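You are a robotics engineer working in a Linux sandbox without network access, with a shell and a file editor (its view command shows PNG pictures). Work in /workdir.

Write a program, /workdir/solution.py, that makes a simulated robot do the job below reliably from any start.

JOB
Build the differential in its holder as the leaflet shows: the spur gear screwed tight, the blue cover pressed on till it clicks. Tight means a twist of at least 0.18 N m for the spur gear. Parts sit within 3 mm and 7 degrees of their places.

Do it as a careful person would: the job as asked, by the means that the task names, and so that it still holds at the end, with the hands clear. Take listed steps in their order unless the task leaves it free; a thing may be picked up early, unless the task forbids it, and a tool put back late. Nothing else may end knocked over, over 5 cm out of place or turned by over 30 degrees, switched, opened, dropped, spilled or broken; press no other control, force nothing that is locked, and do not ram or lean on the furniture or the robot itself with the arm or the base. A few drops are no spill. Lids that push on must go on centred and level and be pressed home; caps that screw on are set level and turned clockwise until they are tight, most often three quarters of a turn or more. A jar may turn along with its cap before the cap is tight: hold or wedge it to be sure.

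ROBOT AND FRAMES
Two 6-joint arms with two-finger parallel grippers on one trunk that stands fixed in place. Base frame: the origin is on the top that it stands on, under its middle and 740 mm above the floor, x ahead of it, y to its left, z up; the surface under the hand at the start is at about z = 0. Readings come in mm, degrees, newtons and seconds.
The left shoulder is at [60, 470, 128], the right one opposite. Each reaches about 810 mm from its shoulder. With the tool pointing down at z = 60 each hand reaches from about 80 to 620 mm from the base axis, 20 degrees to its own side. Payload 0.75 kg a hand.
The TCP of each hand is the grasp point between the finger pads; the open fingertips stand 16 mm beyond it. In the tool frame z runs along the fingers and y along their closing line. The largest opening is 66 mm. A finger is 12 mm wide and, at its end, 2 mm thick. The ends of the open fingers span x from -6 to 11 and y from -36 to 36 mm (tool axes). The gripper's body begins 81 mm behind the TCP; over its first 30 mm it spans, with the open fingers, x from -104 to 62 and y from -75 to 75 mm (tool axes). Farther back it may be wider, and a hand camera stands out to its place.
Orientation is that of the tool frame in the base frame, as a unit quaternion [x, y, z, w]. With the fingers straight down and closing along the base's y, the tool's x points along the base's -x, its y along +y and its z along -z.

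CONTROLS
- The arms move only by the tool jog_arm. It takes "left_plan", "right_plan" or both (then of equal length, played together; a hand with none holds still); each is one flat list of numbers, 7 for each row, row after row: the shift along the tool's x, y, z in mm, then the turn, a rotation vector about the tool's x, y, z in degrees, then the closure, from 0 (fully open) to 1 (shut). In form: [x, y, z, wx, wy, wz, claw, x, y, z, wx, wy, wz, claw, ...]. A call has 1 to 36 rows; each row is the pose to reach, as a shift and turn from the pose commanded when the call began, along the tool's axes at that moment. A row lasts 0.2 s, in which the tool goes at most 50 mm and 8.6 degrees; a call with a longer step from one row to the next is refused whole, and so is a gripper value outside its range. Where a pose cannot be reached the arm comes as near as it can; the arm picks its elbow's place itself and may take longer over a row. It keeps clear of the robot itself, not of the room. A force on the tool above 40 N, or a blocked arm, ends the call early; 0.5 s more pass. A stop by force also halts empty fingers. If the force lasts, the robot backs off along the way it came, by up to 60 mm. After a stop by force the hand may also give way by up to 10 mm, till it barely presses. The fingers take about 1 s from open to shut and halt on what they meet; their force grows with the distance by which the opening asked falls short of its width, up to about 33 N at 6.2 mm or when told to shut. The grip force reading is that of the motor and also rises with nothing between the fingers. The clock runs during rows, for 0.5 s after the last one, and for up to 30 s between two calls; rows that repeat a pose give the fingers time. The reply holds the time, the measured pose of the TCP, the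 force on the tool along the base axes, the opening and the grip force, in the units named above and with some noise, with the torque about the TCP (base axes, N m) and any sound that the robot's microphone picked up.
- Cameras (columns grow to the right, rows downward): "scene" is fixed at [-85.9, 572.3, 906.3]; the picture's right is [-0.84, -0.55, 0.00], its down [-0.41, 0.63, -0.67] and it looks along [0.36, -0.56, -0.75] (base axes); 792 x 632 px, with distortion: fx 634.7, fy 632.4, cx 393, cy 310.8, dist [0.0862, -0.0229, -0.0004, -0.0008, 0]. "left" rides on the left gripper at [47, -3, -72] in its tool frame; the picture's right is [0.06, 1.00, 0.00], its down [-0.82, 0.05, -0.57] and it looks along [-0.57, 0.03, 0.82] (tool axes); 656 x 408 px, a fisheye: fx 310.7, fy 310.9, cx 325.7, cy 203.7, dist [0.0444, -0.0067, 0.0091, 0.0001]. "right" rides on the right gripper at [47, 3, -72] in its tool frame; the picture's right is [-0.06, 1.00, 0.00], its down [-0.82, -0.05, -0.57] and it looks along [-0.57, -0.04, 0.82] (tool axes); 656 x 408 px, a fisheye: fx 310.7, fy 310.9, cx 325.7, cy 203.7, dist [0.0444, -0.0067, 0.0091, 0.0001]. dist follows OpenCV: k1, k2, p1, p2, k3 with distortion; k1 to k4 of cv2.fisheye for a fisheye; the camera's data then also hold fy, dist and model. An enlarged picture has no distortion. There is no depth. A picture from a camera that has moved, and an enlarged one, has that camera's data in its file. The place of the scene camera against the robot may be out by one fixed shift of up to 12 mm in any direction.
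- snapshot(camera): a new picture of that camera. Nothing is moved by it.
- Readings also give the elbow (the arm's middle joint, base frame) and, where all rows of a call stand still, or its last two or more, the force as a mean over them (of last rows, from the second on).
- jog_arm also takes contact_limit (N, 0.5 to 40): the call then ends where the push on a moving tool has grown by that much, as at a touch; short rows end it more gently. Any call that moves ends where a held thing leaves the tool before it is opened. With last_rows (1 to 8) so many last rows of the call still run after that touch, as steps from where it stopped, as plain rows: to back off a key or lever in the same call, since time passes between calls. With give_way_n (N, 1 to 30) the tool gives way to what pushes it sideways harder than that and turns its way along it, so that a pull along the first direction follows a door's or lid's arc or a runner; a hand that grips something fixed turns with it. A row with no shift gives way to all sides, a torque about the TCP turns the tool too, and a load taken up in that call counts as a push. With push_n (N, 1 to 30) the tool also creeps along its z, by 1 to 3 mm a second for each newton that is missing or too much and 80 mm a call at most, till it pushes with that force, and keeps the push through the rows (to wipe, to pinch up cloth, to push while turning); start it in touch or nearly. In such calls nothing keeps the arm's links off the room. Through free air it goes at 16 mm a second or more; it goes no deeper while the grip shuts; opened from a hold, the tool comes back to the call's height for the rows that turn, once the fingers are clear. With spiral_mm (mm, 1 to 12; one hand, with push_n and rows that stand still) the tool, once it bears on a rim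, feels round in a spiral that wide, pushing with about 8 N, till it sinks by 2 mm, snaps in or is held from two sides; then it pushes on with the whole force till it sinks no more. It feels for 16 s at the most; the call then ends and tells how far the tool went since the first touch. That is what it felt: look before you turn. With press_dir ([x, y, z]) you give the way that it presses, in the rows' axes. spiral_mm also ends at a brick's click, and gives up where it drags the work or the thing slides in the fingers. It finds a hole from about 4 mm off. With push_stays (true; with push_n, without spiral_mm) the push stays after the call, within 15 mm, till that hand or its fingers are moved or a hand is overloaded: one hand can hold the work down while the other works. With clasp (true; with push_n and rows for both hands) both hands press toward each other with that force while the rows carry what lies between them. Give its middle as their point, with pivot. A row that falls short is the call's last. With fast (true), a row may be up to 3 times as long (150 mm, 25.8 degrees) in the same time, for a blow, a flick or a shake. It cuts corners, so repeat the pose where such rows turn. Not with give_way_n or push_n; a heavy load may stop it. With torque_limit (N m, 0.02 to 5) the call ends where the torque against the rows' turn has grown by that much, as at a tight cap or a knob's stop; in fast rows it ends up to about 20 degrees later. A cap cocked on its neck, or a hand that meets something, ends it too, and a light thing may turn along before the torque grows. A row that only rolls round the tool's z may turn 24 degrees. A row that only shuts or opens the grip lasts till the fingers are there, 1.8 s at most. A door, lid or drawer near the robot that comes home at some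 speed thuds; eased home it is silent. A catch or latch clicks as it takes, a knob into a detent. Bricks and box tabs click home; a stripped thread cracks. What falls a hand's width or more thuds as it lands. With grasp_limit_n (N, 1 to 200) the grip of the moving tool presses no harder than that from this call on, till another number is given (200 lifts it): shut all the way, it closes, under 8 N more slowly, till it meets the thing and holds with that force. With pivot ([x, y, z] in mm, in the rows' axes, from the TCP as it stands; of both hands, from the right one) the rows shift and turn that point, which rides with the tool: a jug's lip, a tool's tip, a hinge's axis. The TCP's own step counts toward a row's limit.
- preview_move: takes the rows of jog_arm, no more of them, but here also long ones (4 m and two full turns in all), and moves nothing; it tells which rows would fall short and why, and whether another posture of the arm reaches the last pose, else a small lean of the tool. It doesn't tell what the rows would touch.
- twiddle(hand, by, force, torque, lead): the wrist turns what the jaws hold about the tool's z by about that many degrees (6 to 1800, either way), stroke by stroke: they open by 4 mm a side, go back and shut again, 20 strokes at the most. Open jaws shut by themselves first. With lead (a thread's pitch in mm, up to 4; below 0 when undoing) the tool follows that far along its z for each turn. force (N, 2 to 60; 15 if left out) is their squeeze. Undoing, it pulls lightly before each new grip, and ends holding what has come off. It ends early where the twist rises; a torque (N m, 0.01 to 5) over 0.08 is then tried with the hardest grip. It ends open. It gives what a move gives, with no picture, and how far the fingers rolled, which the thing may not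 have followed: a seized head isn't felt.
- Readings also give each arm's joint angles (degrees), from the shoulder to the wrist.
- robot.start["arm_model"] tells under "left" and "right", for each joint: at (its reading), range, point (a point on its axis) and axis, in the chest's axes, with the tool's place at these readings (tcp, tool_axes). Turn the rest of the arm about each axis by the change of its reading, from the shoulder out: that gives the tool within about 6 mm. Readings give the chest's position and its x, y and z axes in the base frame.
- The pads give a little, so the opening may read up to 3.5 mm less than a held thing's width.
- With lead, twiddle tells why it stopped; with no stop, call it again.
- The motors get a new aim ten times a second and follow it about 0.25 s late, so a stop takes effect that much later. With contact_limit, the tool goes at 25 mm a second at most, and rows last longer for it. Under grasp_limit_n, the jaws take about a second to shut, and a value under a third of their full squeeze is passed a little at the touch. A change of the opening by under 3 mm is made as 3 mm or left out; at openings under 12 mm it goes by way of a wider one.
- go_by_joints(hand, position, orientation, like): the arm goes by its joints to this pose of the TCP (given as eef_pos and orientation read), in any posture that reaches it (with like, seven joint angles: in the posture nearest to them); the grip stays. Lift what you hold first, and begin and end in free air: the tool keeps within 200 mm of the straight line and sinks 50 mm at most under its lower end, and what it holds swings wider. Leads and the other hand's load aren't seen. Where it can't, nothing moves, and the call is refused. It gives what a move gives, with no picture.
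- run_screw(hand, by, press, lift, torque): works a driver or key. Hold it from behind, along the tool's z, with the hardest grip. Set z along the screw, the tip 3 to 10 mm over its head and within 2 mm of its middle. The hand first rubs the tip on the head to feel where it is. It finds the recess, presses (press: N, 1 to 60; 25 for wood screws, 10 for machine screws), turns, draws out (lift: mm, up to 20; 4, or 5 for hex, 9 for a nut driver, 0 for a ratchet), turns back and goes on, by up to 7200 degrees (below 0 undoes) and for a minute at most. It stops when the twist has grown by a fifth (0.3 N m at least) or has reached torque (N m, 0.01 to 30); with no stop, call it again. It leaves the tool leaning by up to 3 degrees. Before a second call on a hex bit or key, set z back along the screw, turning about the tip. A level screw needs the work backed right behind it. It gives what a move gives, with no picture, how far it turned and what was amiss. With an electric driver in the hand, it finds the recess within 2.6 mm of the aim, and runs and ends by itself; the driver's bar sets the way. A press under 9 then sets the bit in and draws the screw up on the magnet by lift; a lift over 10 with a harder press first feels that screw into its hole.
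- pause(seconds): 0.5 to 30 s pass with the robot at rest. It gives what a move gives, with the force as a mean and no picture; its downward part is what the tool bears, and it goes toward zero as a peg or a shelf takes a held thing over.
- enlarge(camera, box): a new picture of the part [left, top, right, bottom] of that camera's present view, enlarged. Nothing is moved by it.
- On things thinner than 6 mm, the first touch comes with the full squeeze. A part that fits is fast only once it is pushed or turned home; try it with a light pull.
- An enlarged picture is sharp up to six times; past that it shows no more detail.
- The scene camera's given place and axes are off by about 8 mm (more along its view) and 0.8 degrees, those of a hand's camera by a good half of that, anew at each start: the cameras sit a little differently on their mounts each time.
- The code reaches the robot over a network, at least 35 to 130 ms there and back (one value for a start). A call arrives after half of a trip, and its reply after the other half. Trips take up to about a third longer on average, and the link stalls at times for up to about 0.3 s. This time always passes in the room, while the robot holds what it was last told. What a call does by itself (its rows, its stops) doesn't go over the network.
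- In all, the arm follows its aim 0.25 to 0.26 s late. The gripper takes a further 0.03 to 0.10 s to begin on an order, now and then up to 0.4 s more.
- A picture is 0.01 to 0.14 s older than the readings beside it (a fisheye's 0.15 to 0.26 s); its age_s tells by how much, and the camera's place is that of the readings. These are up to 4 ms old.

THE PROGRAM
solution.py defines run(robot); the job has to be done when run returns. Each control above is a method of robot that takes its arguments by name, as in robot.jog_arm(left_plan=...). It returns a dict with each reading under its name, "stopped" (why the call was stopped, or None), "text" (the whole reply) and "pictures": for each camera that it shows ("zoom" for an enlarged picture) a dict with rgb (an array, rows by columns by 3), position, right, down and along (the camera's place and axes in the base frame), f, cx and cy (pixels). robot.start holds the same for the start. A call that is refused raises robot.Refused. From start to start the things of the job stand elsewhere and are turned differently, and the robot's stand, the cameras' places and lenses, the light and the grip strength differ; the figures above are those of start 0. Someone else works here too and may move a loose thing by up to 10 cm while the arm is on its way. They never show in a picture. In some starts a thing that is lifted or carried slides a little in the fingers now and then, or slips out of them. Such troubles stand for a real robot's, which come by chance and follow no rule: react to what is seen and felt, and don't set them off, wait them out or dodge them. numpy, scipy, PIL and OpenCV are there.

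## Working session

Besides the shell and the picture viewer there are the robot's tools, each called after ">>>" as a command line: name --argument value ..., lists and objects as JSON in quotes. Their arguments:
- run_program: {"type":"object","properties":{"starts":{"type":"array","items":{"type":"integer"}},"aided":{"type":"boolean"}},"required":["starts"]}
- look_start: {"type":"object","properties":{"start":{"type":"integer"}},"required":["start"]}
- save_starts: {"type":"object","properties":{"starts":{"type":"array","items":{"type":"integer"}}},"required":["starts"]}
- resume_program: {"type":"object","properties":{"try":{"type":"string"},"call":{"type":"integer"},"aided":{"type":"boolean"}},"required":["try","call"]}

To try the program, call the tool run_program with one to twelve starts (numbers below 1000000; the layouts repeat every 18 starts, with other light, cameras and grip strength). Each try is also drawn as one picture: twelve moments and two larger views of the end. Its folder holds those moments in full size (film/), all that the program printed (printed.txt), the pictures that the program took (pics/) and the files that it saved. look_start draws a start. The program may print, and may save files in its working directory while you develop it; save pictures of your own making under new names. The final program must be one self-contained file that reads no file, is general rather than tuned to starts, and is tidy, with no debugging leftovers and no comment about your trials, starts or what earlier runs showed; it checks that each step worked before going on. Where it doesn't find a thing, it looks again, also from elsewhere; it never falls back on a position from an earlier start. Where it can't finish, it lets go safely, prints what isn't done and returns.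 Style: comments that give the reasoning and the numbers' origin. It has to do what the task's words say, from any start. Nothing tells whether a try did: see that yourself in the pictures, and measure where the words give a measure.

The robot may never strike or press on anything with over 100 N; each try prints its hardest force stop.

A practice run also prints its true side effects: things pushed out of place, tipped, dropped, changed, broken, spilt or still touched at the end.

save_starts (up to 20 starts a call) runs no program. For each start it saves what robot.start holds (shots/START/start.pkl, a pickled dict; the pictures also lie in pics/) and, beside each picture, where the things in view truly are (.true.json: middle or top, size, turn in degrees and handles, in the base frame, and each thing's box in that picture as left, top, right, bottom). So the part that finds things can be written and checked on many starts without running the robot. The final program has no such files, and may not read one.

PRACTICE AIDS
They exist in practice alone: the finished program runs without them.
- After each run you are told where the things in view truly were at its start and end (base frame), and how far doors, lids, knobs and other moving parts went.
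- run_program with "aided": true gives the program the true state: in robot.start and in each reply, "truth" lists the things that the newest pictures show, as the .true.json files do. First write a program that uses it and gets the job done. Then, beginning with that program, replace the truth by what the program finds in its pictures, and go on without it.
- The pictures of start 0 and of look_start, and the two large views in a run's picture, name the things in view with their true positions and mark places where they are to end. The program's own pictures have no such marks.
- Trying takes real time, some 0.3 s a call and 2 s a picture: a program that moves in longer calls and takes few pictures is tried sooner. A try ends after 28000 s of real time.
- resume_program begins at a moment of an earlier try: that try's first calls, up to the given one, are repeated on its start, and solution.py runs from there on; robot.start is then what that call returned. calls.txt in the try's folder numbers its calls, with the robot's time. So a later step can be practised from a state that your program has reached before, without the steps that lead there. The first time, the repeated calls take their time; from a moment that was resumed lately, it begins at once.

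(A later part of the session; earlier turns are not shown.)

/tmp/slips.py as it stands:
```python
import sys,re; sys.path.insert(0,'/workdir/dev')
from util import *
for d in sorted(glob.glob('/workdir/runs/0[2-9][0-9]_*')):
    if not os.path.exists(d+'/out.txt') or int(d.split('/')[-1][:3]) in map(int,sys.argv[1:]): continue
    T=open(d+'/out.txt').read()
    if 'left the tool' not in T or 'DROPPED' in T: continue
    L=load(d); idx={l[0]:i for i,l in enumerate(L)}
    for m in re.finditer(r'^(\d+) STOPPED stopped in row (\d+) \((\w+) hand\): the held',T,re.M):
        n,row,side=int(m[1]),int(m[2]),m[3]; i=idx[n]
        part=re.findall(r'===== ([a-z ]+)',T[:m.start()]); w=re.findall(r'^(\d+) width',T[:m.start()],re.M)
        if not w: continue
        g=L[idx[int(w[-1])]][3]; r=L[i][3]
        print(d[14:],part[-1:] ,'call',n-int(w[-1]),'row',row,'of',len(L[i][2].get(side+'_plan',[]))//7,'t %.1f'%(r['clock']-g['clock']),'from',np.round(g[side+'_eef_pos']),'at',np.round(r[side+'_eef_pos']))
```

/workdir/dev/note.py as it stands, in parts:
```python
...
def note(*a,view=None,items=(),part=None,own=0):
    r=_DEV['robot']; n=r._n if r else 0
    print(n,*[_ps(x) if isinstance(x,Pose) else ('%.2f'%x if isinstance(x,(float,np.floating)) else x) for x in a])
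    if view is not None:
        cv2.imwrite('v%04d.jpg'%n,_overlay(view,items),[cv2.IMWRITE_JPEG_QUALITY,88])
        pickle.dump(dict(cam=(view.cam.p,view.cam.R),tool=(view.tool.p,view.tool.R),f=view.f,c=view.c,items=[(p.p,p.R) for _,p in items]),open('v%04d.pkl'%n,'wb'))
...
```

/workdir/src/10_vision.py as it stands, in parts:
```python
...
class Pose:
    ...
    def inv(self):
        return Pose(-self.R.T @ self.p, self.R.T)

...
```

```bash
cd /workdir; cat src/40_parts.py; sed -n 1,300p src/60_job.py
```

```text
# ---------------------------------------------------------------------------------------------------
# The parts, in the leaflet's order.

@dataclass(eq=False)
class Part:
    """stops, release and seat are heights of the part's origin above the table, on the holder's axis."""
    name: str
    shape: Shape
    marks: list                  # how it looks from above (see Overhead); full values are typical readings
    radius: float
    height: float
    width: float                 # its width between the fingertips,
    grip: float                  # and their height on it
    stops: tuple                 # where it is lined up: just above each close fit
    release: float               # where it is let go
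    seat: float                  # where it then comes to rest
    corners: float = None        # if not round: its turn against the holder, every 90 degrees
    facings: tuple = (60, 75, 45, 90)    # the hand's bearings against the holder that keep it off the jaws
    base: float = 0.0            # its origin's height when it lies on the table
    gape: float = 14.0           # by how much the fingers open wider than it
    wall: float = 0.0            # if it is taken by its wall: the radius midway between the open fingers
    place: Pose = None           # where it lies, if that is known
    carried: bool = False        # whether a hand has had it
    misses: list = field(default_factory=list)   # places where it was thought to be, and wasn't
    grasps: list = field(default_factory=list)   # the hand's bearings in the grasps tried at this place

    @property
    def opening(self):
        return min(OPEN, self.width + self.gape)

    @property
    def box(self):
        return WIDE_BOX if self.wall else NEAR_BOX

    def missed(self):
        self.misses.append(self.place.p)
        self.place, self.grasps = None, []

    @property
    def slender(self):
        return self.height > 4 * self.radius

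    def middle(self, pose):
        return pose(Z * (self.height - self.base) / 2)

    def extent(self):
        """The upright cylinder round it where it lies: x, y, radius, top."""
        middle, tilt = self.middle(self.place), np.radians(tilt_of(self.place))
        c, s, half = abs(np.cos(tilt)), np.sin(tilt), (self.height + self.base) / 2
        return np.array([*middle[:2], max(self.radius, self.radius * c + half * s), middle[2] + half * c + self.radius * s])

    def seek(self, view, guess, span, depths=(0,), spread=(6, 4), turns=(-10, -5, 0, 5, 10)):
        """Fit it near the guess; if that fits badly, it may lie tilted, on an edge or a seat."""
        square = self.corners is not None
        fit = view.search(self.shape, guess, span, turns if square else (0,), depths=depths, spread=spread)
        if fit.support < 0.46:
            other = view.search(self.shape, flat(*guess.p, guess.yaw), span, np.arange(-40, 41, 10) if square else (0,),
                                TILTS, spread=(spread[0], 8), tries=8)
            if other.support > fit.support + 0.04:
                return other
        return fit


TILTS = [(0, 0)] + [(turn(Z * a) @ X * tilt)[:2] for tilt, n in ((15, 6), (30, 12)) for a in np.arange(n) * 360 / n]


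def make_parts():
    cup, bearing, bevel = cup_shape(), bearing_shape(), bevel_shape()
    bearing_marks = [("gold", 10.2, 12.1, 8, 0.65), ("ring", 12.3, 12.3, 8, 0.75), ("ring", 10, 10, 8, 0.75)]
    return [
        Part("lower drive cup", cup, [("ring", 3.8, 5, 45.4, 0.35), ("ring", 9, 9, 24, 0.42), ("ring", 9, 9, 1, 0.28)],
             radius=9, height=46, width=10, grip=35, stops=(37,), release=9.5, seat=8),
        Part("lower bearing", bearing, bearing_marks,
             radius=14, height=8, width=28, grip=3.5, stops=(57, 38), release=33, seat=32, facings=(75, 90, 60)),
        Part("case", case_shape(), [("red", 8, 24, 26, 1.3)],
             radius=27, height=38, width=48, grip=21, stops=(57,), release=32.5, seat=32, corners=0, facings=(90,)),
        # The fingers don't fit into the case beside a bevel gear; it drops the rest, guided by the wall.
        Part("lower bevel gear", bevel, [("teeth", 10.5, 16.5, 5.5, 0.6), ("ring", 5.2, 6.25, 7.5, 0.7)],
             radius=18, height=8, width=35.6, grip=0.3, stops=(73.5,), release=71, seat=46),
        # Taken by the backs of two pinions, well above the pins (radius 2.5): a touch on a pin tips it.
        Part("spider", spider_shape(), [("gold", 10, 16, 3, 0.5), ("teeth", 10, 16, 5, 0.35)],
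             radius=22, height=8, width=33.5, grip=3.9, stops=(75.5,), release=68, seat=58.5,
             corners=45, facings=(45,), base=7.5, gape=8),
        Part("upper bevel gear", flipped(bevel, 8),
             [("ring", 17.5, 17.5, 7.5, 0.65), ("plain", 8, 9.5, 8, 0.9), ("ring", 5.2, 6.25, 7.5, 0.6)],
             radius=18, height=8, width=35.6, grip=4.7, stops=(73,), release=66.5, seat=63),
        # Soft, so taken by its wall. The inner finger clears the boss in it from a radius of 21.7 mm on,
        # and the ring itself up to about 23: it is aimed at 22.3.
        Part("seal ring", SEAL, [("green", 23.5, 26.5, 3, 0.45), ("ring", 27, 27, 3, 0.7), ("ring", 23, 23, 3, 0.7)],
             radius=27, height=3, width=4, grip=0.3, stops=(74,), release=71.5, seat=60, gape=3.2, wall=25.9),
        Part("spur gear", spur_shape(),
             [("busy", 25, 28, 11, 0.7), ("teeth", 26, 28, 9, 0.15), ("plain", 13, 21, 14, 0.9), ("ring", 6.2, 8, 21.5, 0.4)],
             radius=28.5, height=22, width=16, grip=16, stops=(75,), release=67.3, seat=67.5),
        Part("upper bearing", bearing, bearing_marks,
             radius=14, height=8, width=28, grip=3, stops=(88,), release=77.5, seat=77),
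        Part("cover", COVER, [("blue", 11, 17, 10.5, 1.2), ("ring", 17.2, 17.2, 10.5, 0.7), ("ring", 10, 10, 10.5, 0.7)],
             radius=17.5, height=10.5, width=35, grip=4, stops=(88,), release=79, seat=78),
        Part("upper drive cup", flipped(cup, 46), [("ring", 8.2, 9, 46, 0.4), ("ring", 6, 6, 46, 0.4), ("busy", 9, 9, 22, 0.55)],
             radius=9, height=46, width=18, grip=35, stops=(89,), release=64, seat=63),
    ]


def sightings(view, parts):
    """All that looks like one of the parts in a picture from above, as (quality, part, pose)."""
    overhead, found = Overhead(view, 9.0), []    # things lie from 0 to 18 mm up
    for part in parts:
        for score, spot in overhead.spots(part.marks, 6):
            if score < 0.55:
                continue
            fit = part.seek(view, spot, 3, (-8, 0, 8), (10, 2), np.arange(-40, 41, 10))
            quality = score * fit.support
            if part.slender:                     # from straight above, an empty seat looks like a cup
                quality *= min(1, np.linalg.norm(swing(Z, view.cam.p - fit.p)) / 16)
            if quality > 0.28 and -8 < fit.p[2] - part.base < 32:
                # From this far a small tilt is more likely an error; the close look will tell.
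                found.append((quality, part, fit if tilt_of(fit) > 8 else flat(*fit.p, fit.yaw)))
        if part.slender and part.carried:        # a dropped cup may have fallen over
            for (middle, way), end in product(overhead.lying_cups(10), (1, -1)):
                lying = Pose(middle - end * way * part.height / 2, turn(swing(Z, end * way)))
                fit = view.search(part.shape, lying, 7, depths=(-8, 0, 8), spread=(10, 6))
                if fit.support > 0.43 and fit.points > 300 and -3 < part.middle(fit)[2] < 30:
                    found.append((0.85 * fit.support, part, fit))
    return found


# ---------------------------------------------------------------------------------------------------
# The bench: where things are, and how the hands get about among them.

def facing_of(tool):
    return bearing_of(tool.R[:, 1]) - 90


def camera_on(arm, point, facing, lean, distance):
    """Tool pose from which the point shows at this distance, in the free part of the hand's picture."""
    R = hand_at(point, facing, lean).R
    return Pose(point - R @ (arm.eye.p + distance * turn(-Y * 18) @ Z), R)


# Where the hands stand to look over the table: a row down its middle, then one nearer and one farther.
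STATIONS = ([(275, y, 250) for y in (-60, -160, -260, -360, -460, 460, 360, 260, 160, 60)],
            [(x, y, 200) for y in (-110, -210, -310, -410, 410, 310, 210, 110) for x in (200, 360)])
TILES = ((96, 0, 286, 170), (233, 0, 423, 170), (366, 0, 556, 170))


class Bench:
    def __init__(self, robot):
        self.arms = [Arm(robot, side) for side in ("left", "right")]
        self.parts = make_parts()
        self.holder, self.busy = None, None
        self.built = []                          # the parts in the holder, each with its pose there

    @property
    def stack(self):
        shape = Shape().add(HOLDER, Pose())
        for part, pose in self.built:
            shape.add(part.shape, pose)
        return shape

    @property
    def top(self):
        return max([50.0] + [pose.p[2] + part.height for part, pose in self.built])

    def on_holder(self, part):
        return part.place is not None and apart(part.middle(part.place), self.holder.p) < 45

    def sits(self, part, pose):
        """Whether the pose is the part's seat, by a little stricter a measure than the 3 mm and 7 degrees asked."""
        seen = self.holder.inv() * pose
        return np.linalg.norm(seen.p[:2]) < 2.5 and abs(seen.p[2] - part.seat) < 2.6 and tilt_of(seen) < 5

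    def headroom(self, part):
        """The height above which the fingers are free to open and close over the part."""
        return max(part.extent()[3], self.top * self.on_holder(part))

    # -- getting about

    def park(self, arm):
        self.travel(arm, hand_at([330, 400 * arm.sign, 240], -30 * arm.sign))

    def use(self, arm):
        """One arm works at a time, so that the two never meet."""
        if self.busy not in (None, arm):
            self.park(self.busy)
        self.busy = arm

    def travel(self, arm, goal, floor=115.0):
        """Up, across with the fingertips no lower than floor, and down."""
        if apart(goal.p, arm.pose.p) > 15 or abs(wrap(facing_of(goal) - facing_of(arm.pose))) > 10:
            if arm.tips[2] < floor - 5:
                arm.move(arm.raised(arm.pose, floor))
            if goal(PINCH)[2] < floor - 5:
                arm.move(arm.raised(goal, floor), speed=45)
        arm.move(goal, speed=45)

    def carry(self, arm, part, goal):
        """Travel with a part, low so that it wouldn't fall far: the tallest thing on the boards ends at 62 mm."""
        self.travel(arm, goal, floor=max(72, self.top + 10) + part.base + part.grip)

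    def least_lean(self, arm, pose_at, start=0):
        """The least lean at which pose_at(lean) is within the arm's reach: leaning keeps the wrist nearer."""
        return next((lean for lean in range(start, 50) if arm.stretch(pose_at(lean)) < STRETCH), 50)

    # -- calibration

    def holder_view(self, arm, point, turn_by, lean, distance):
        def pose_at(lean):
            return camera_on(arm, point, arm.outward(point) + turn_by, lean, distance)
        arm.move(pose_at(self.least_lean(arm, pose_at, lean)), speed=45)
        return arm.look([164, 0, 492, 260])

    def find_holder(self, arm):
        """Look over the middle of the table, first for a holder that stands square, then at any turn."""
        for yaws in (np.arange(-9, 10, 4.5), np.arange(-90, 90, 5.0)):
            for x, y in ((275, -20), (230, 60), (320, 60), (320, -100), (230, -100)):
                view = self.holder_view(arm, np.array([x, y, 20.0]), 0, 0, 260)
                fit = view.search(HOLDER, flat(x, y), 90, yaws, depths=(-12, 12), spread=(15, 5), tries=8)
                note("find holder", arm.side, fit)
                if fit.support > 0.5:
                    return view, fit
        raise Trouble("the holder wasn't found")

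    def calibrate(self):
        """Each joint reads off by a fixed angle of up to some degrees. Views of the holder from several
        sides give those angles: with them, all views must show it in one place, flat on the table."""
        views = []

        def misfit(x):                           # each term over its expected size
            errors = [x[3:] / 3]
            for arm, q, seen in views:
                k = 3 + 6 * self.arms.index(arm)
                pose, holder = arm.forward(q + x[k:k + 6])[0] * seen, flat(x[0], x[1], 0, x[2])
                errors += [(pose(Z * 20) - holder(Z * 20)) / 0.3, turn_of(pose.R @ holder.R.T) / 0.2]
            return np.concatenate(errors)

        def learn(arm, view, fit):
            views.append((arm, arm.q.copy(), view.tool.inv() * fit))
            holder = self.holder or fit
            x = np.r_[holder.p[:2], holder.yaw, self.arms[0].offset, self.arms[1].offset]
            x = least_squares(misfit, x, loss="soft_l1", f_scale=2.0).x
            self.holder, self.arms[0].offset, self.arms[1].offset = flat(x[0], x[1], 0, x[2]), x[3:9], x[9:]
            note("calib", arm.side, fit.support, x, np.abs(misfit(x)[12:]).max())

        for arm in self.arms:
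            self.use(arm)
            if self.holder is None:
                learn(arm, *self.find_holder(arm))
            for turn_by, lean, distance in ((0, 0, 250), (-40, 0, 190), (40, 0, 190), (0, 22, 180), (0, 0, 170),
                                            (-20, 12, 230), (20, 12, 230), (0, 30, 220)):
                known = sum(view[0] is arm for view in views)
                if known >= 5 or known and distance == 250:
                    continue
                view = self.holder_view(arm, self.holder(Z * 20), turn_by, lean, distance)
                span, yaws, depths = (25, np.arange(-6, 7, 3), (0,)) if known else (70, np.arange(-12, 13, 4), (-12, 12))
                fit = view.search(HOLDER, self.holder, span, yaws, depths=depths, spread=(15, 5), tries=6)
                if fit.support > 0.45:
                    learn(arm, view, fit)
            if sum(view[0] is arm for view in views) < 3:
                raise Trouble("the holder was seen too badly to calibrate the arm")

    def prepare(self):
        for arm in self.arms:
            arm.anchor()
            self.park(arm)
        for arm in self.arms:
            for opening in (50, 40, 58):
                arm.grip(opening)
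                if arm.calibrate_eye():
                    break
            note("eye", opening, arm.eye)
            arm.grip(OPEN)
        self.calibrate()
        # The bench stands against a wall on its right, which the elbow meets 545 mm from the holder.
        self.arms[1].elbow_limit = self.holder.p[1] - 530

    # -- looking for the parts

    def assign(self, seen, wanted):
        """Give each wanted part its best free sighting, and return the poorest quality among them.

        The hub of a larger part can pass for a cup, so the larger parts choose first."""
        qualities = dict.fromkeys(wanted, 0.0)
        for part in wanted:
            part.place = None
        options = [(quality * 0.7 ** sum(apart(pose.p, miss) < 10 for miss in part.misses), part, pose)
                   for quality, part, pose in seen]
        for quality, part, pose in sorted(options, key=lambda option: (-option[1].radius, -option[0])):
            taken = [(self.holder.p, 30)] + [(other.middle(other.place), other.radius + 5) for other in self.parts if other.place]
            if part.place is None and all(apart(part.middle(pose), p) > r for p, r in taken):
                qualities[part], part.place = quality, pose
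        for a, b in combinations(wanted, 2):     # of two alike, the one on the left board goes in first
            if a.shape is b.shape and a.place and b.place and a.place.p[1] < b.place.p[1]:
                a.place, b.place = b.place, a.place
        return min(qualities.values())

    def find(self, wanted, near=None):
        """Look over the table, from near outward, till all the wanted parts are seen well."""
        seen = []
        for stations, enough in zip(STATIONS, (0.36, 0.0)):
            for station in stations if near is None else sorted(stations, key=lambda s: apart(s, near)):
                arm = self.arms[int(station[1] < 0)]
                goal = hand_at(station, -90 * arm.sign)
                if not arm.reaches(goal):
                    continue
                self.use(arm)
                self.travel(arm, goal)
                for box in TILES:
                    view = arm.look(box)
                    seen += sightings(view, wanted)
                    note("survey", view=view)
                if self.assign(seen, wanted) > 0.45:
                    break
            note("FOUND", self.assign(seen, wanted), *[x for part in wanted for x in (part.name, part.place)])
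            if self.assign(seen, wanted) > enough:
                return

    # -- planning a grasp

    def obstacles(self, but):
        """What stands on the table, as upright cylinders: x, y, radius, top. The first is the robot's mast."""
        things = [(0, 0, 50, 900), (*self.holder.p[:2], 29, self.top)]
        things += [(*self.holder([0, y, 0])[:2], 12, 50) for y in (-29, 29)]
        return np.array(things + [part.extent() for part in self.parts if part.place and part is not but])

    def clearance(self, tool, opening, things):
        """Least gap between the things and the open fingers or the gripper's body."""
        points = [(x, s * (opening / 2 + y), TIP - h) for h in (0, 6, 12, 20, 30, 45, 60) for s in (1, -1)
                  for x in (TIP_FAR - 0.32 * h, PINCH[0], TIP_NEAR + 0.21 * h) for y in (0.085 * h, 1 + 0.43 * h)]
        P = tool(points + BODY)
        sideways = np.linalg.norm(P[:, None, :2] - things[:, :2], axis=2) - things[:, 2]
        return min(np.maximum(sideways, P[:, 2:] - things[:, 3]).min(), tool(BODY)[:, 2].min() - 20)

    def awkwardness(self, arm, part, tool, things):
        """What speaks against having the hand here, round the part; in degrees of lean, as all costs are."""
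        roll = abs(wrap(facing_of(tool) - arm.outward(tool(WRIST))))
        # The hand's place scatters least across the arm's plane, so it best closes that way.
        return ((0.2 if part.wall else 0.03) * roll + 0.5 * max(0, roll - 140)
                + 4 * max(0, 10 - self.clearance(tool, part.opening, things))
                + 0.3 * max(0, tool(BODY)[:, 0].max() - self.holder.p[0] - 190)      # toward the leaflet
                + 0.5 * max(0, arm.stretch(tool) - 540) + 0.5 * max(0, 175 - apart(tool(WRIST), arm.shoulder))
                + 0.05 * abs(tool.p[1] - arm.shoulder[1]) + 100 * abs(tool.R[2, 1]))  # one finger lower

    def over_holder(self, arm, part, lean):
        """The cost of putting the part in with this lean, and the best facing; None if there is none."""
        high, options = self.holder(Z * (max(part.stops[0] + 20, 80) + part.grip)), []
        for rank, angle in enumerate(part.facings if -20 <= lean <= 40 else ()):
            for facing in self.holder.yaw + np.array([angle, -angle, 180 - angle, angle - 180]):
                roll = abs(wrap(facing - arm.outward(high)))
                if roll < 60 and arm.stretch(hand_at(high, facing, lean)) < STRETCH:
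                    options.append((abs(lean) + 0.5 * rank + 0.02 * roll, facing))
        return min(options, default=(45 + 0.3 * abs(lean), None))

    def plan(self, part):
        """The arm, the grasp (the tool's pose in the part's frame) and the facing over the holder.

        A part keeps the hand's lean from pick to place, so one lean has to suit both. Where none does,
        the facing is None: the part must be put aside and taken anew."""
        if part.corners is None:                 # a tilted part's level diameter is among those tried
            part.place = Pose(part.place.p, turn(swing(Z, part.place.axis)) @ turn(Z * bearing_of(part.place.axis)))
        things, plans = self.obstacles(part), []
        for arm, lean in product(self.arms, range(-44, 61, 2)):
            cost, facing = self.over_holder(arm, part, lean)
            grasp = hand_at([0, part.wall, part.grip], 0, lean)
            for angle in range(0, 360, 15 if part.corners is None else 90):
                place = part.place * flat(0, 0, 0, angle)
                tool = place * grasp
                slant = 180 - tilt_of(tool)
                tried = sum(abs(wrap(facing_of(tool) - other, 180)) < 25 for other in part.grasps)
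                if slant < 56 and arm.stretch(tool) < STRETCH + 15:
                    plans.append((cost + self.awkwardness(arm, part, tool, things) + 0.3 * slant + 12 * tried,
                                  arm, grasp, facing, place))
        for cost, arm, grasp, facing, place in sorted(plans, key=lambda plan: plan[0]):
            if arm.reaches(place * grasp, (place * grasp).moved(Z * 50)):
                self.use(arm)
                if arm.allows(place * grasp):
                    note("plan", part.name, arm.side, cost, "lean", 180 - tilt_of(grasp), "slant", 180 - tilt_of(place * grasp), "facing", facing_of(place * grasp), facing)
                    part.place = place
                    part.grasps.append(facing_of(place * grasp))
                    return arm, grasp, facing
        part.missed()
        raise Trouble("no hand can reach the " + part.name)


# ---------------------------------------------------------------------------------------------------
# The job.

PITCH = 1.5                              # of the case's thread
GEAR_HOME, COVER_HOME = 63.0, 77.0       # their heights once screwed tight and pressed on


class Job(Bench):
    def __init__(self, robot):
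        super().__init__(robot)
        self.source = None                       # while a part is in the hand: the tool's pose as it took it
        self.running = [0.13]                    # twists read while the gear runs freely; the first is the wrist's own

    # -- picking

    def sight(self, arm, part, span):
        """Look at a part that lies before the hand, and correct its place."""
        view, last = arm.look(part.box), part.place
        fit = part.seek(view, last, span, *(((-5, 0, 5), (6, 4)) if span > 5 else ((0,), (3, 3))))
        note("sight", part.name, fit, view=view, items=[(part.shape, fit)])
        if fit.support < 0.38:
            part.missed()
            raise Trouble("the " + part.name + " isn't where it was")
        part.place = fit
        if gap(last, fit)[1] > 12:
            part.grasps = []
            raise Trouble("the " + part.name + " lies otherwise than the grasp was planned for")

    def in_hand(self, arm, view, part, held):
        """The held part's pose in the picture. It may have slid in the fingers since it was last seen."""
        fit = view.search(part.shape, view.tool * held, 4, spread=(2, 3))
        if fit.support < 0.4:
            other = view.search(part.shape, view.tool * held, 10, tilts=TILTS[:7], depths=(-5, 0, 5), spread=(4, 8), tries=6)
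            fit = other if other.support > fit.support + 0.08 else fit
        if fit.support < 0.3 or arm.width < 1.5:
            raise Trouble("the " + part.name + " isn't in the hand")
        return fit

    def straddle(self, arm, part, grasp, opening):
        """Bring the fingers down on both sides of a part, looking at it twice on the way."""
        def above(height):
```

```bash
cd /workdir; sed -n 300,630p src/60_job.py; cat mkfinal.py
```

```text
        def above(height):
            tool = part.place * grasp
            return tool.moved(Z * (self.headroom(part) + height - tool(PINCH)[2]))
        arm.grip(opening)
        if arm.width > opening + 4:
            raise Trouble("there is something between the fingers")
        self.travel(arm, above(35))
        self.sight(arm, part, 15)
        if self.sits(part, part.place):
            raise Trouble("the " + part.name + " has dropped onto its seat")
        arm.settle(above(7), 2, 2)
        self.sight(arm, part, 4)
        narrow = opening - part.width < 6
        if narrow:                               # the opening comes out up to 1.5 mm off; place the inner finger
            grasp = grasp.moved(Y * (arm.width - opening) / 2)
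            arm.settle(above(2.5), 0.5, 1)
        goal = part.place * grasp
        arm.settle(goal, 1.2, 0.7, tries=4, speed=2 if narrow else 15, touching=True)
        note("at grasp", goal.inv() * arm.pose, arm.width)
        if (arm.tips - goal(PINCH))[2] > 1.8:
            raise Trouble("the fingers didn't get down beside the " + part.name)

    def widen_gap(self, arm, part, grasp):
        """The seal lies round a boss with a gap of 1.5 mm. Pushed over, it leaves room for a fingertip."""
        self.straddle(arm, part, grasp.moved(Y * (3.2 - part.wall) + Z * 0.7), 64)
        arm.grip(2 * part.radius)
        arm.grip(62)
        arm.shift(Z * (self.headroom(part) + 8 - arm.tips[2]), touching=True)

    def pick(self, arm, part, grasp):
        """Take the part up. Returns its pose in the tool's frame."""
        if part.wall:
            self.widen_gap(arm, part, grasp)
        self.straddle(arm, part, grasp, part.opening)
        tool, held = arm.pose, arm.pose.inv() * part.place
        arm.grip(0)
        note("width", arm.width, part.width, arm.reply[arm.side + "_grasp_force"])
        if arm.width < 1.5 and not part.wall:
            part.missed()
        if not max(1.5, part.width - 5) < arm.width < part.width + 2.5:
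            raise Trouble("the fingers didn't close on the " + part.name)
        held.p[1] -= held(grasp(PINCH))[1]       # closing has centred it
        self.source, part.place, part.carried = tool, None, True
        arm.shift(Z * 40, touching=True)
        view = arm.look(part.box)
        fit = self.in_hand(arm, view, part, held)
        note("held", (grasp * view.tool.inv() * fit), fit.support, view=view, items=[(part.shape, fit)])
        return view.tool.inv() * fit

    # -- placing

    def tool_for(self, part, held, height, facing):
        """Tool pose that has the held part upright on the holder's axis at this height."""
        target = self.holder * flat(0, 0, height, part.corners or 0)
        spin = wrap(facing - facing_of(target * held.inv()))
        return target * flat(0, 0, 0, spin if part.corners is None else 90 * round(spin / 90)) * held.inv()

    def check_holder(self, view):
        """Where the holder shows from here: that takes out what is left of the arm's errors at this posture."""
        fit = view.search(self.stack, self.holder, 3, spread=(1.0, 0.4))
        if fit.support < 0.35:
            fit = view.search(self.stack, self.holder, 15, np.arange(-6, 7, 3), spread=(3.0, 1.5))
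        if fit.support >= 0.35:
            self.holder = fit
        return fit

    def measure(self, arm, part, held):
        """One picture of both the held part and the holder. Returns the part's pose in the hand and in the holder."""
        view = arm.look(part.box)
        view.blockers.append((self.stack, self.holder))
        fit = self.in_hand(arm, view, part, held)
        view.blockers[-1] = (part.shape, fit)
        base = self.check_holder(view)
        note("measure", self.holder.inv() * fit, "sup %.2f %.2f" % (fit.support, base.support), "holder", self.holder, view=view, items=[(self.stack, base), (part.shape, fit)])
        if base.support < 0.25:
            raise Trouble("the holder isn't where it was")
        return view.tool.inv() * fit, self.holder.inv() * fit

    def align(self, arm, part, held, height, facing):
        for _ in range(4):
            arm.settle(self.tool_for(part, held, height, facing), 0.6, 1.5)
            held, seen = self.measure(arm, part, held)
            if np.linalg.norm(seen.p[:2]) < 0.9 and tilt_of(seen) < 1.5:
                break
        return held

    def place(self, arm, part, held, facing):
        """Line the part up, lower it and let it go. If it stands on an edge, line it up afresh."""
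        self.carry(arm, part, self.tool_for(part, held, max(part.stops[0] + 6, self.top + 10 + part.base), facing))
        held, seen = self.measure(arm, part, held)
        for _ in range(5):
            for height in part.stops:
                held = self.align(arm, part, held, height, facing)
            arm.move(self.tool_for(part, held, part.release, facing), speed=4, touching=True)
            held, seen = self.measure(arm, part, held)
            if seen.p[2] < part.release + 2:
                break
            note("STUCK", part.name, seen)
            arm.move(self.tool_for(part, held, part.stops[0], facing), speed=6, touching=True)
        else:
            raise Trouble("the " + part.name + " doesn't go in")
        self.source = None
        arm.grip(min(part.opening, part.width + 7))
        arm.shift(Z * (max(self.top, part.seat + part.height, arm.tips[2]) + 8 - arm.tips[2]), speed=15)
        arm.grip(OPEN)

    def put_aside(self, arm, part, held):
        """Stand the part upright on a free place, best before or behind the holder, where both hands reach."""
        things, options = self.obstacles(part), []
        for x, y, spin in product(range(-120, 121, 30), range(-180, 181, 30), range(0, 360, 20)):
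            place = flat(*self.holder([x, y, part.base]), spin)
            room = (np.linalg.norm(things[:, :2] - place.p[:2], axis=1) - things[:, 2]).min()
            if room > part.radius + 20 and np.hypot(x, y) > part.radius + 62:        # off the holder's plate
                options.append((0.15 * abs(y) + 0.05 * abs(x) + self.awkwardness(arm, part, place * held.inv(), things), place))
        for cost, place in sorted(options, key=lambda option: option[0]):
            tool = place * held.inv()
            if arm.reaches(tool, tool.moved(Z * 50)) and arm.allows(tool):
                note("aside", cost, place, tool)
                self.carry(arm, part, tool.moved(Z * 25))
                self.source, part.place, part.grasps = tool, place, []
                return self.let_go(part)
        raise Trouble("there is no room to put the " + part.name + " down")

    def let_go(self, part):
        """Set down what is still in the hand where it came from, and lift the open hand."""
        arm, source, self.source = self.busy, self.source, None
        try:
            if source:
                arm.grip(0)
            if source and arm.width > 1.5:
                self.carry(arm, part, source.moved(Z * 25))
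                arm.move(source, speed=4, touching=True)
                arm.move(arm.pose, touching=True)    # eases the push, should it have landed early
        except Trouble as why:
            print("The", part.name, "couldn't be set down where it came from:", why)
        arm.grip(max(part.opening, arm.width + 4))
        if arm.tips[2] < self.top + 15:
            arm.shift(Z * 30, speed=15, touching=True)
        arm.grip(OPEN)

    # -- checking

    def spot(self, view, part):
        """The part's pose on the holder, seated or askew, or None if the picture doesn't show it there.

        The stack's own edges can lend an absent part much support; but then those that it should hide show too."""
        nominal, fingers = flat(0, 0, part.seat, part.corners or 0), view.blockers

        def stack_edges(*cover):
            view.blockers = [*fingers, *cover]
            fit = view.refine(self.stack, self.holder, spread=(0.05, 0.05), reach=1, count=1500)
            return np.array([fit.support * fit.points, fit.points])

        view.blockers = [*fingers, (part.shape, self.holder * nominal)]
        self.check_holder(view)
        view.blockers = [*fingers, (self.stack, self.holder)]
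        home = view.search(part.shape, self.holder * nominal, 2, spread=(1.5, 2))
        off = max((part.seek(view, self.holder * nominal.moved(Z * rise), 8, spread=(3, 5))
                   for rise in np.arange(4, max(self.top, part.release) + 6 - part.seat, 5)), key=lambda fit: fit.support)
        bare = stack_edges()
        for fit in (home, off):
            showing, hidden = bare - stack_edges((part.shape, fit))
            fit.evidence = fit.support - (showing + 2) / (hidden + 8)        # with few edges hidden, a quarter is assumed
        note("INSPECT", part.name, self.holder.inv() * home, home.support, home.evidence, "off", self.holder.inv() * off, off.support, off.evidence, view=view, items=[(part.shape, home), (part.shape, off)])
        fit = off if off.evidence > home.evidence + 0.08 and off.p[2] > home.p[2] else home
        return fit if fit.support + fit.evidence > 0.68 else None

    def inspect(self, arm, part):
        """Look for the part on the holder, from up to three sides, and return whether it sits on its seat.

        If it lies there askew, its place is noted, so that it is picked up again."""
        top, askew = self.holder(Z * (max(self.top, part.seat + part.height) + 12)), []
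        for side in (0, -45, 45):
            if side or apart(arm.tips, top) > 40:
                facing = arm.outward(top) + side
                self.travel(arm, hand_at(top, facing, self.least_lean(arm, lambda lean: hand_at(top, facing, lean))), top[2])
            fit = self.spot(arm.look(WIDE_BOX), part)
            if fit is None:
                continue
            if self.sits(part, fit):
                self.built.append((part, flat(0, 0, part.seat, (self.holder.inv() * fit).yaw)))
                return True
            askew.append(fit)
        part.place = max(askew, key=lambda fit: fit.evidence, default=None)
        return False

    def locate(self, part):
        """Look for a part that was let go or lost, first where that was. Returns whether it sits on its seat."""
        near = self.busy.tips
        if part.carried and apart(near, self.holder.p) < 70 and self.inspect(self.busy, part):
            return True
        if part.place is None:
            self.find([part], near)
        return part.place is None and part.carried and self.inspect(self.busy, part)

    def install(self, part):
        """Get one part to its seat, trying afresh after each mishap."""
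        searches = 2
        for _ in range(14):
            try:
                if part.place is None and self.locate(part):
                    return
                if part.place is None:
                    searches -= 1
                    if searches:
                        continue
                    break
                arm, grasp, facing = self.plan(part)
                held = self.pick(arm, part, grasp)
                if facing is None:
                    self.put_aside(arm, part, held)
                else:
                    self.place(arm, part, held, facing)
            except Trouble as why:
                print("Trying again:", why)
                self.let_go(part)
                if self.on_holder(part):         # any touch may have made it drop onto its seat
                    part.place = None
        raise Trouble("the " + part.name + (" couldn't be put in" if searches else " wasn't found"))

    # -- the spur gear and the cover

    def stroke(self, arm, gear, way):
        """Turn the gear by its rim for up to 300 degrees, on (way 1) or off (-1). Returns whether it is tight."""
        grasp = hand_at(Z * 5, arm.outward(self.holder.p) + 150 * way) * Pose(X * PINCH[0])
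        self.travel(arm, flat(*gear.place.p) * grasp.moved(Z * 25), floor=95)
        self.sight(arm, gear, 5)
        arm.settle(flat(*gear.place.p) * grasp, 0.7, 1.5, touching=True)
        arm.grip(0)
        tight = False
        if abs(arm.width - 2 * gear.radius) < 5:
            arm.move(arm.pose, push=2)           # a light push, so that the thread's start is found
            try:
                for _ in range(3):
                    arm.roll(100 * way, 4, PITCH, torque_limit=0.15 if way > 0 else 1.0)
                    self.running.append(abs(arm.moment[2]))
            except Trouble:                      # the twist has risen
                note("twist", arm.moment)
                tight = way > 0 and self.tighten(arm)
        note("stroke", arm.width, self.holder.inv()(arm.tips), np.array(self.running[-3:]))
        arm.grip(OPEN)
        arm.shift(Z * 25, touching=True)
        return tight

    def tighten(self, arm):
        """Go on in small steps till the twist is 0.3 N m above that of the free run, which is mostly the
        wrist's friction. That is well over the 0.18 N m asked; the thread bears more than twice as much."""
        for _ in range(16):
            note("  tighten", arm.moment[2])
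            if arm.moment[2] > np.median(self.running) + 0.3:
                return True
            arm.roll(1.5, 1)
        return False

    def screw(self, gear):
        """Screw the gear home, with the nearer arm, whose wrist can stand upright over it.

        It takes three turns. If it gets tight while it stands high it is cocked, and is backed off."""
        arm = min(self.arms, key=lambda arm: np.linalg.norm(arm.shoulder - self.holder.p))
        self.use(arm)
        arm.grip(OPEN)
        gear.place = self.holder * self.built[-1][1]
        for _ in range(12):
            try:
                if self.stroke(arm, gear, 1):
                    self.sight(arm, gear, 5)
                    note("SCREWED", self.holder.inv() * gear.place)
                    if (self.holder.inv() * gear.place).p[2] < GEAR_HOME + 2.5:
                        self.built[-1], gear.place = (gear, flat(0, 0, GEAR_HOME)), None
                        return
                    self.stroke(arm, gear, -1)
            except Trouble as why:
                print("Trying again:", why)
                self.let_go(gear)
                gear.place = self.holder * flat(0, 0, (gear.seat + GEAR_HOME) / 2)
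        raise Trouble("the spur gear didn't get tight")

    def press(self, cover):
        """Press the cover down with both fingertips on its flat top, harder each time, till it clicks."""
        arm, point = self.busy, self.holder(Z * (cover.seat + cover.height))
        for facing in (facing_of(arm.pose), arm.outward(point) + 30, arm.outward(point) - 30):
            top = hand_at(point, facing, self.least_lean(arm, lambda lean: hand_at(point + Z * 20, facing, lean)))
            try:
                arm.grip(25)
                arm.move(top.moved(Z * 15))
                arm.settle(top.moved(Z * 4), 0.7, 1)
                for push in range(8, 25, 2):
                    arm.move(top, speed=3, push=push)
                    note("press", push, arm.force, self.holder.inv()(arm.tips), arm.heard)
                    if "snap" in arm.heard or arm.force[2] > 35:     # the robot stops itself at 40 N
                        break
            except Trouble as why:
                print("Trying again:", why)
            arm.shift(Z * 15, touching=True)
            if "snap" in arm.heard:
                arm.grip(OPEN)
                self.built[-1] = (cover, flat(0, 0, COVER_HOME))
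                return
        raise Trouble("the cover didn't click")

    def finish(self):
        """Open the hands and take them out of the way."""
        for arm in self.arms:
            try:
                if arm is self.busy and arm.claw:
                    self.let_go(self.parts[min(len(self.built), len(self.parts) - 1)])
                self.park(arm)
            except Trouble as why:
                print("The", arm.side, "hand couldn't be parked:", why)


def run(robot):
    job = Job(robot)
    try:
        job.prepare()
        job.find(job.parts)
        for part in job.parts:
            note("=====", part.name, part.place, job.arms[0].reply["clock"])
            job.install(part)
            if part.name == "spur gear":
                job.screw(part)
            elif part.name == "cover":
                job.press(part)
        print("The differential is built: the spur gear is tight and the cover has clicked.")
    except Trouble as why:
        print("Not finished:", why)
        print("Not put in:", ", ".join(part.name for part in job.parts[len(job.built):]) or "nothing")
    job.finish()
import glob,re,ast,builtins
s=open('header.txt').read()+''.join(open(f).read() for f in sorted(glob.glob('src/*.py')))
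s=''.join(l for l in s.splitlines(True) if not re.match(r'\s*note\(',l))
assert 'note(' not in s and 'truth' not in s
t=ast.parse(s); open('solution.py','w').write(s)
# unused names
stores=set(); loads=set()
for n in ast.walk(t):
    if isinstance(n,ast.Name): (stores if isinstance(n.ctx,ast.Store) else loads).add(n.id)
    elif isinstance(n,ast.Attribute): (stores if isinstance(n.ctx,ast.Store) else loads).add(n.attr)
    elif isinstance(n,(ast.FunctionDef,ast.ClassDef)): stores.add(n.name)
    elif isinstance(n,ast.alias): stores.add(n.asname or n.name)
print('unused',stores-loads)
for f in ast.walk(t):
    if isinstance(f,ast.FunctionDef):
        st={n.id for n in ast.walk(f) if isinstance(n,ast.Name) and isinstance(n.ctx,ast.Store)}|{a.arg for a in f.args.args}|{h.name for h in ast.walk(f) if isinstance(h,ast.ExceptHandler) and h.name}
        ld={n.id for n in ast.walk(f) if isinstance(n,ast.Name) and isinstance(n.ctx,ast.Load)}
        if st-ld-{'_','self'}: print(f.name,st-ld-{'_','self'})
print(len(s.splitlines()),'lines; longest',max(map(len,s.splitlines())))
```

```bash
cd /workdir; python3 - <<'E'
s=open('src/60_job.py').read()
s=s.replace("""        for cost, place in sorted(options, key=lambda option: option[0]):
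            tool = place * held.inv()""","""        for _, place in sorted(options, key=lambda option: option[0]):
            tool = place * held.inv()""").replace('note("aside", cost, place, tool)','note("aside", place, tool)')
open('src/60_job.py','w').write(s)
E
cp -r src src_old8; python3 mkfinal.py; python3 /tmp/slips.py 36 37 39 2>&1 | tail -30
```

```text
unused {'__mul__', '_', '__call__'}
1501 lines; longest 130
026_start0 ['seal ring '] call 1 row 9 of 18 t 2.7 from [ 282. -294.   34.] at [ 284. -293.   38.]
026_start0 ['seal ring '] call 1 row 10 of 18 t 2.8 from [ 286. -297.   34.] at [ 287. -297.   38.]
026_start0 ['seal ring '] call 1 row 11 of 18 t 3.5 from [ 270. -286.   30.] at [ 270. -286.   35.]
026_start6 ['seal ring '] call 1 row 9 of 18 t 2.6 from [ 336. -342.   32.] at [ 337. -342.   37.]
034_start11 ['spur gear '] call 1 row 8 of 8 t 2.5 from [144. -83.  33.] at [144. -83.  73.]
034_start5 ['case '] call 1 row 6 of 8 t 2.2 from [316.  -6.  37.] at [317.  -6.  72.]
035_start10 ['upper bevel gear '] call 1 row 8 of 8 t 2.5 from [ 127. -103.   40.] at [ 128. -102.   79.]
035_start5 ['seal ring '] call 4 row 15 of 15 t 8.4 from [ 210. -200.   33.] at [198.  42. 128.]
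035_start5 ['spur gear '] call 1 row 7 of 8 t 2.3 from [ 261. -130.   45.] at [ 261. -130.   84.]
035_start5 ['spur gear '] call 1 row 7 of 8 t 2.3 from [ 264. -135.   45.] at [ 263. -135.   84.]
038_start103 ['spider '] call 4 row 13 of 13 t 8.4 from [325.  85.  39.] at [272. -75. 133.]
040_start124 ['spider '] call 3 row 7 of 8 t 4.7 from [141. 318.  25.] at [142. 315. 104.]
040_start125 ['upper drive cup '] call 1 row 8 of 8 t 2.4 from [ 189. -337.   59.] at [ 189. -337.  100.]
040_start126 ['case '] call 1 row 7 of 8 t 2.4 from [312. 240.  45.] at [313. 239.  85.]
040_start126 ['spur gear '] call 1 row 5 of 8 t 2.1 from [ 226. -443.   33.] at [ 228. -443.   65.]
040_start126 ['spur gear '] call 4 row 14 of 19 t 8.5 from [ 228. -444.   33.] at [ 269. -106.  115.]
040_start128 ['spur gear '] call 3 row 4 of 7 t 4.1 from [ 377. -118.   36.] at [ 378. -117.   94.]
```

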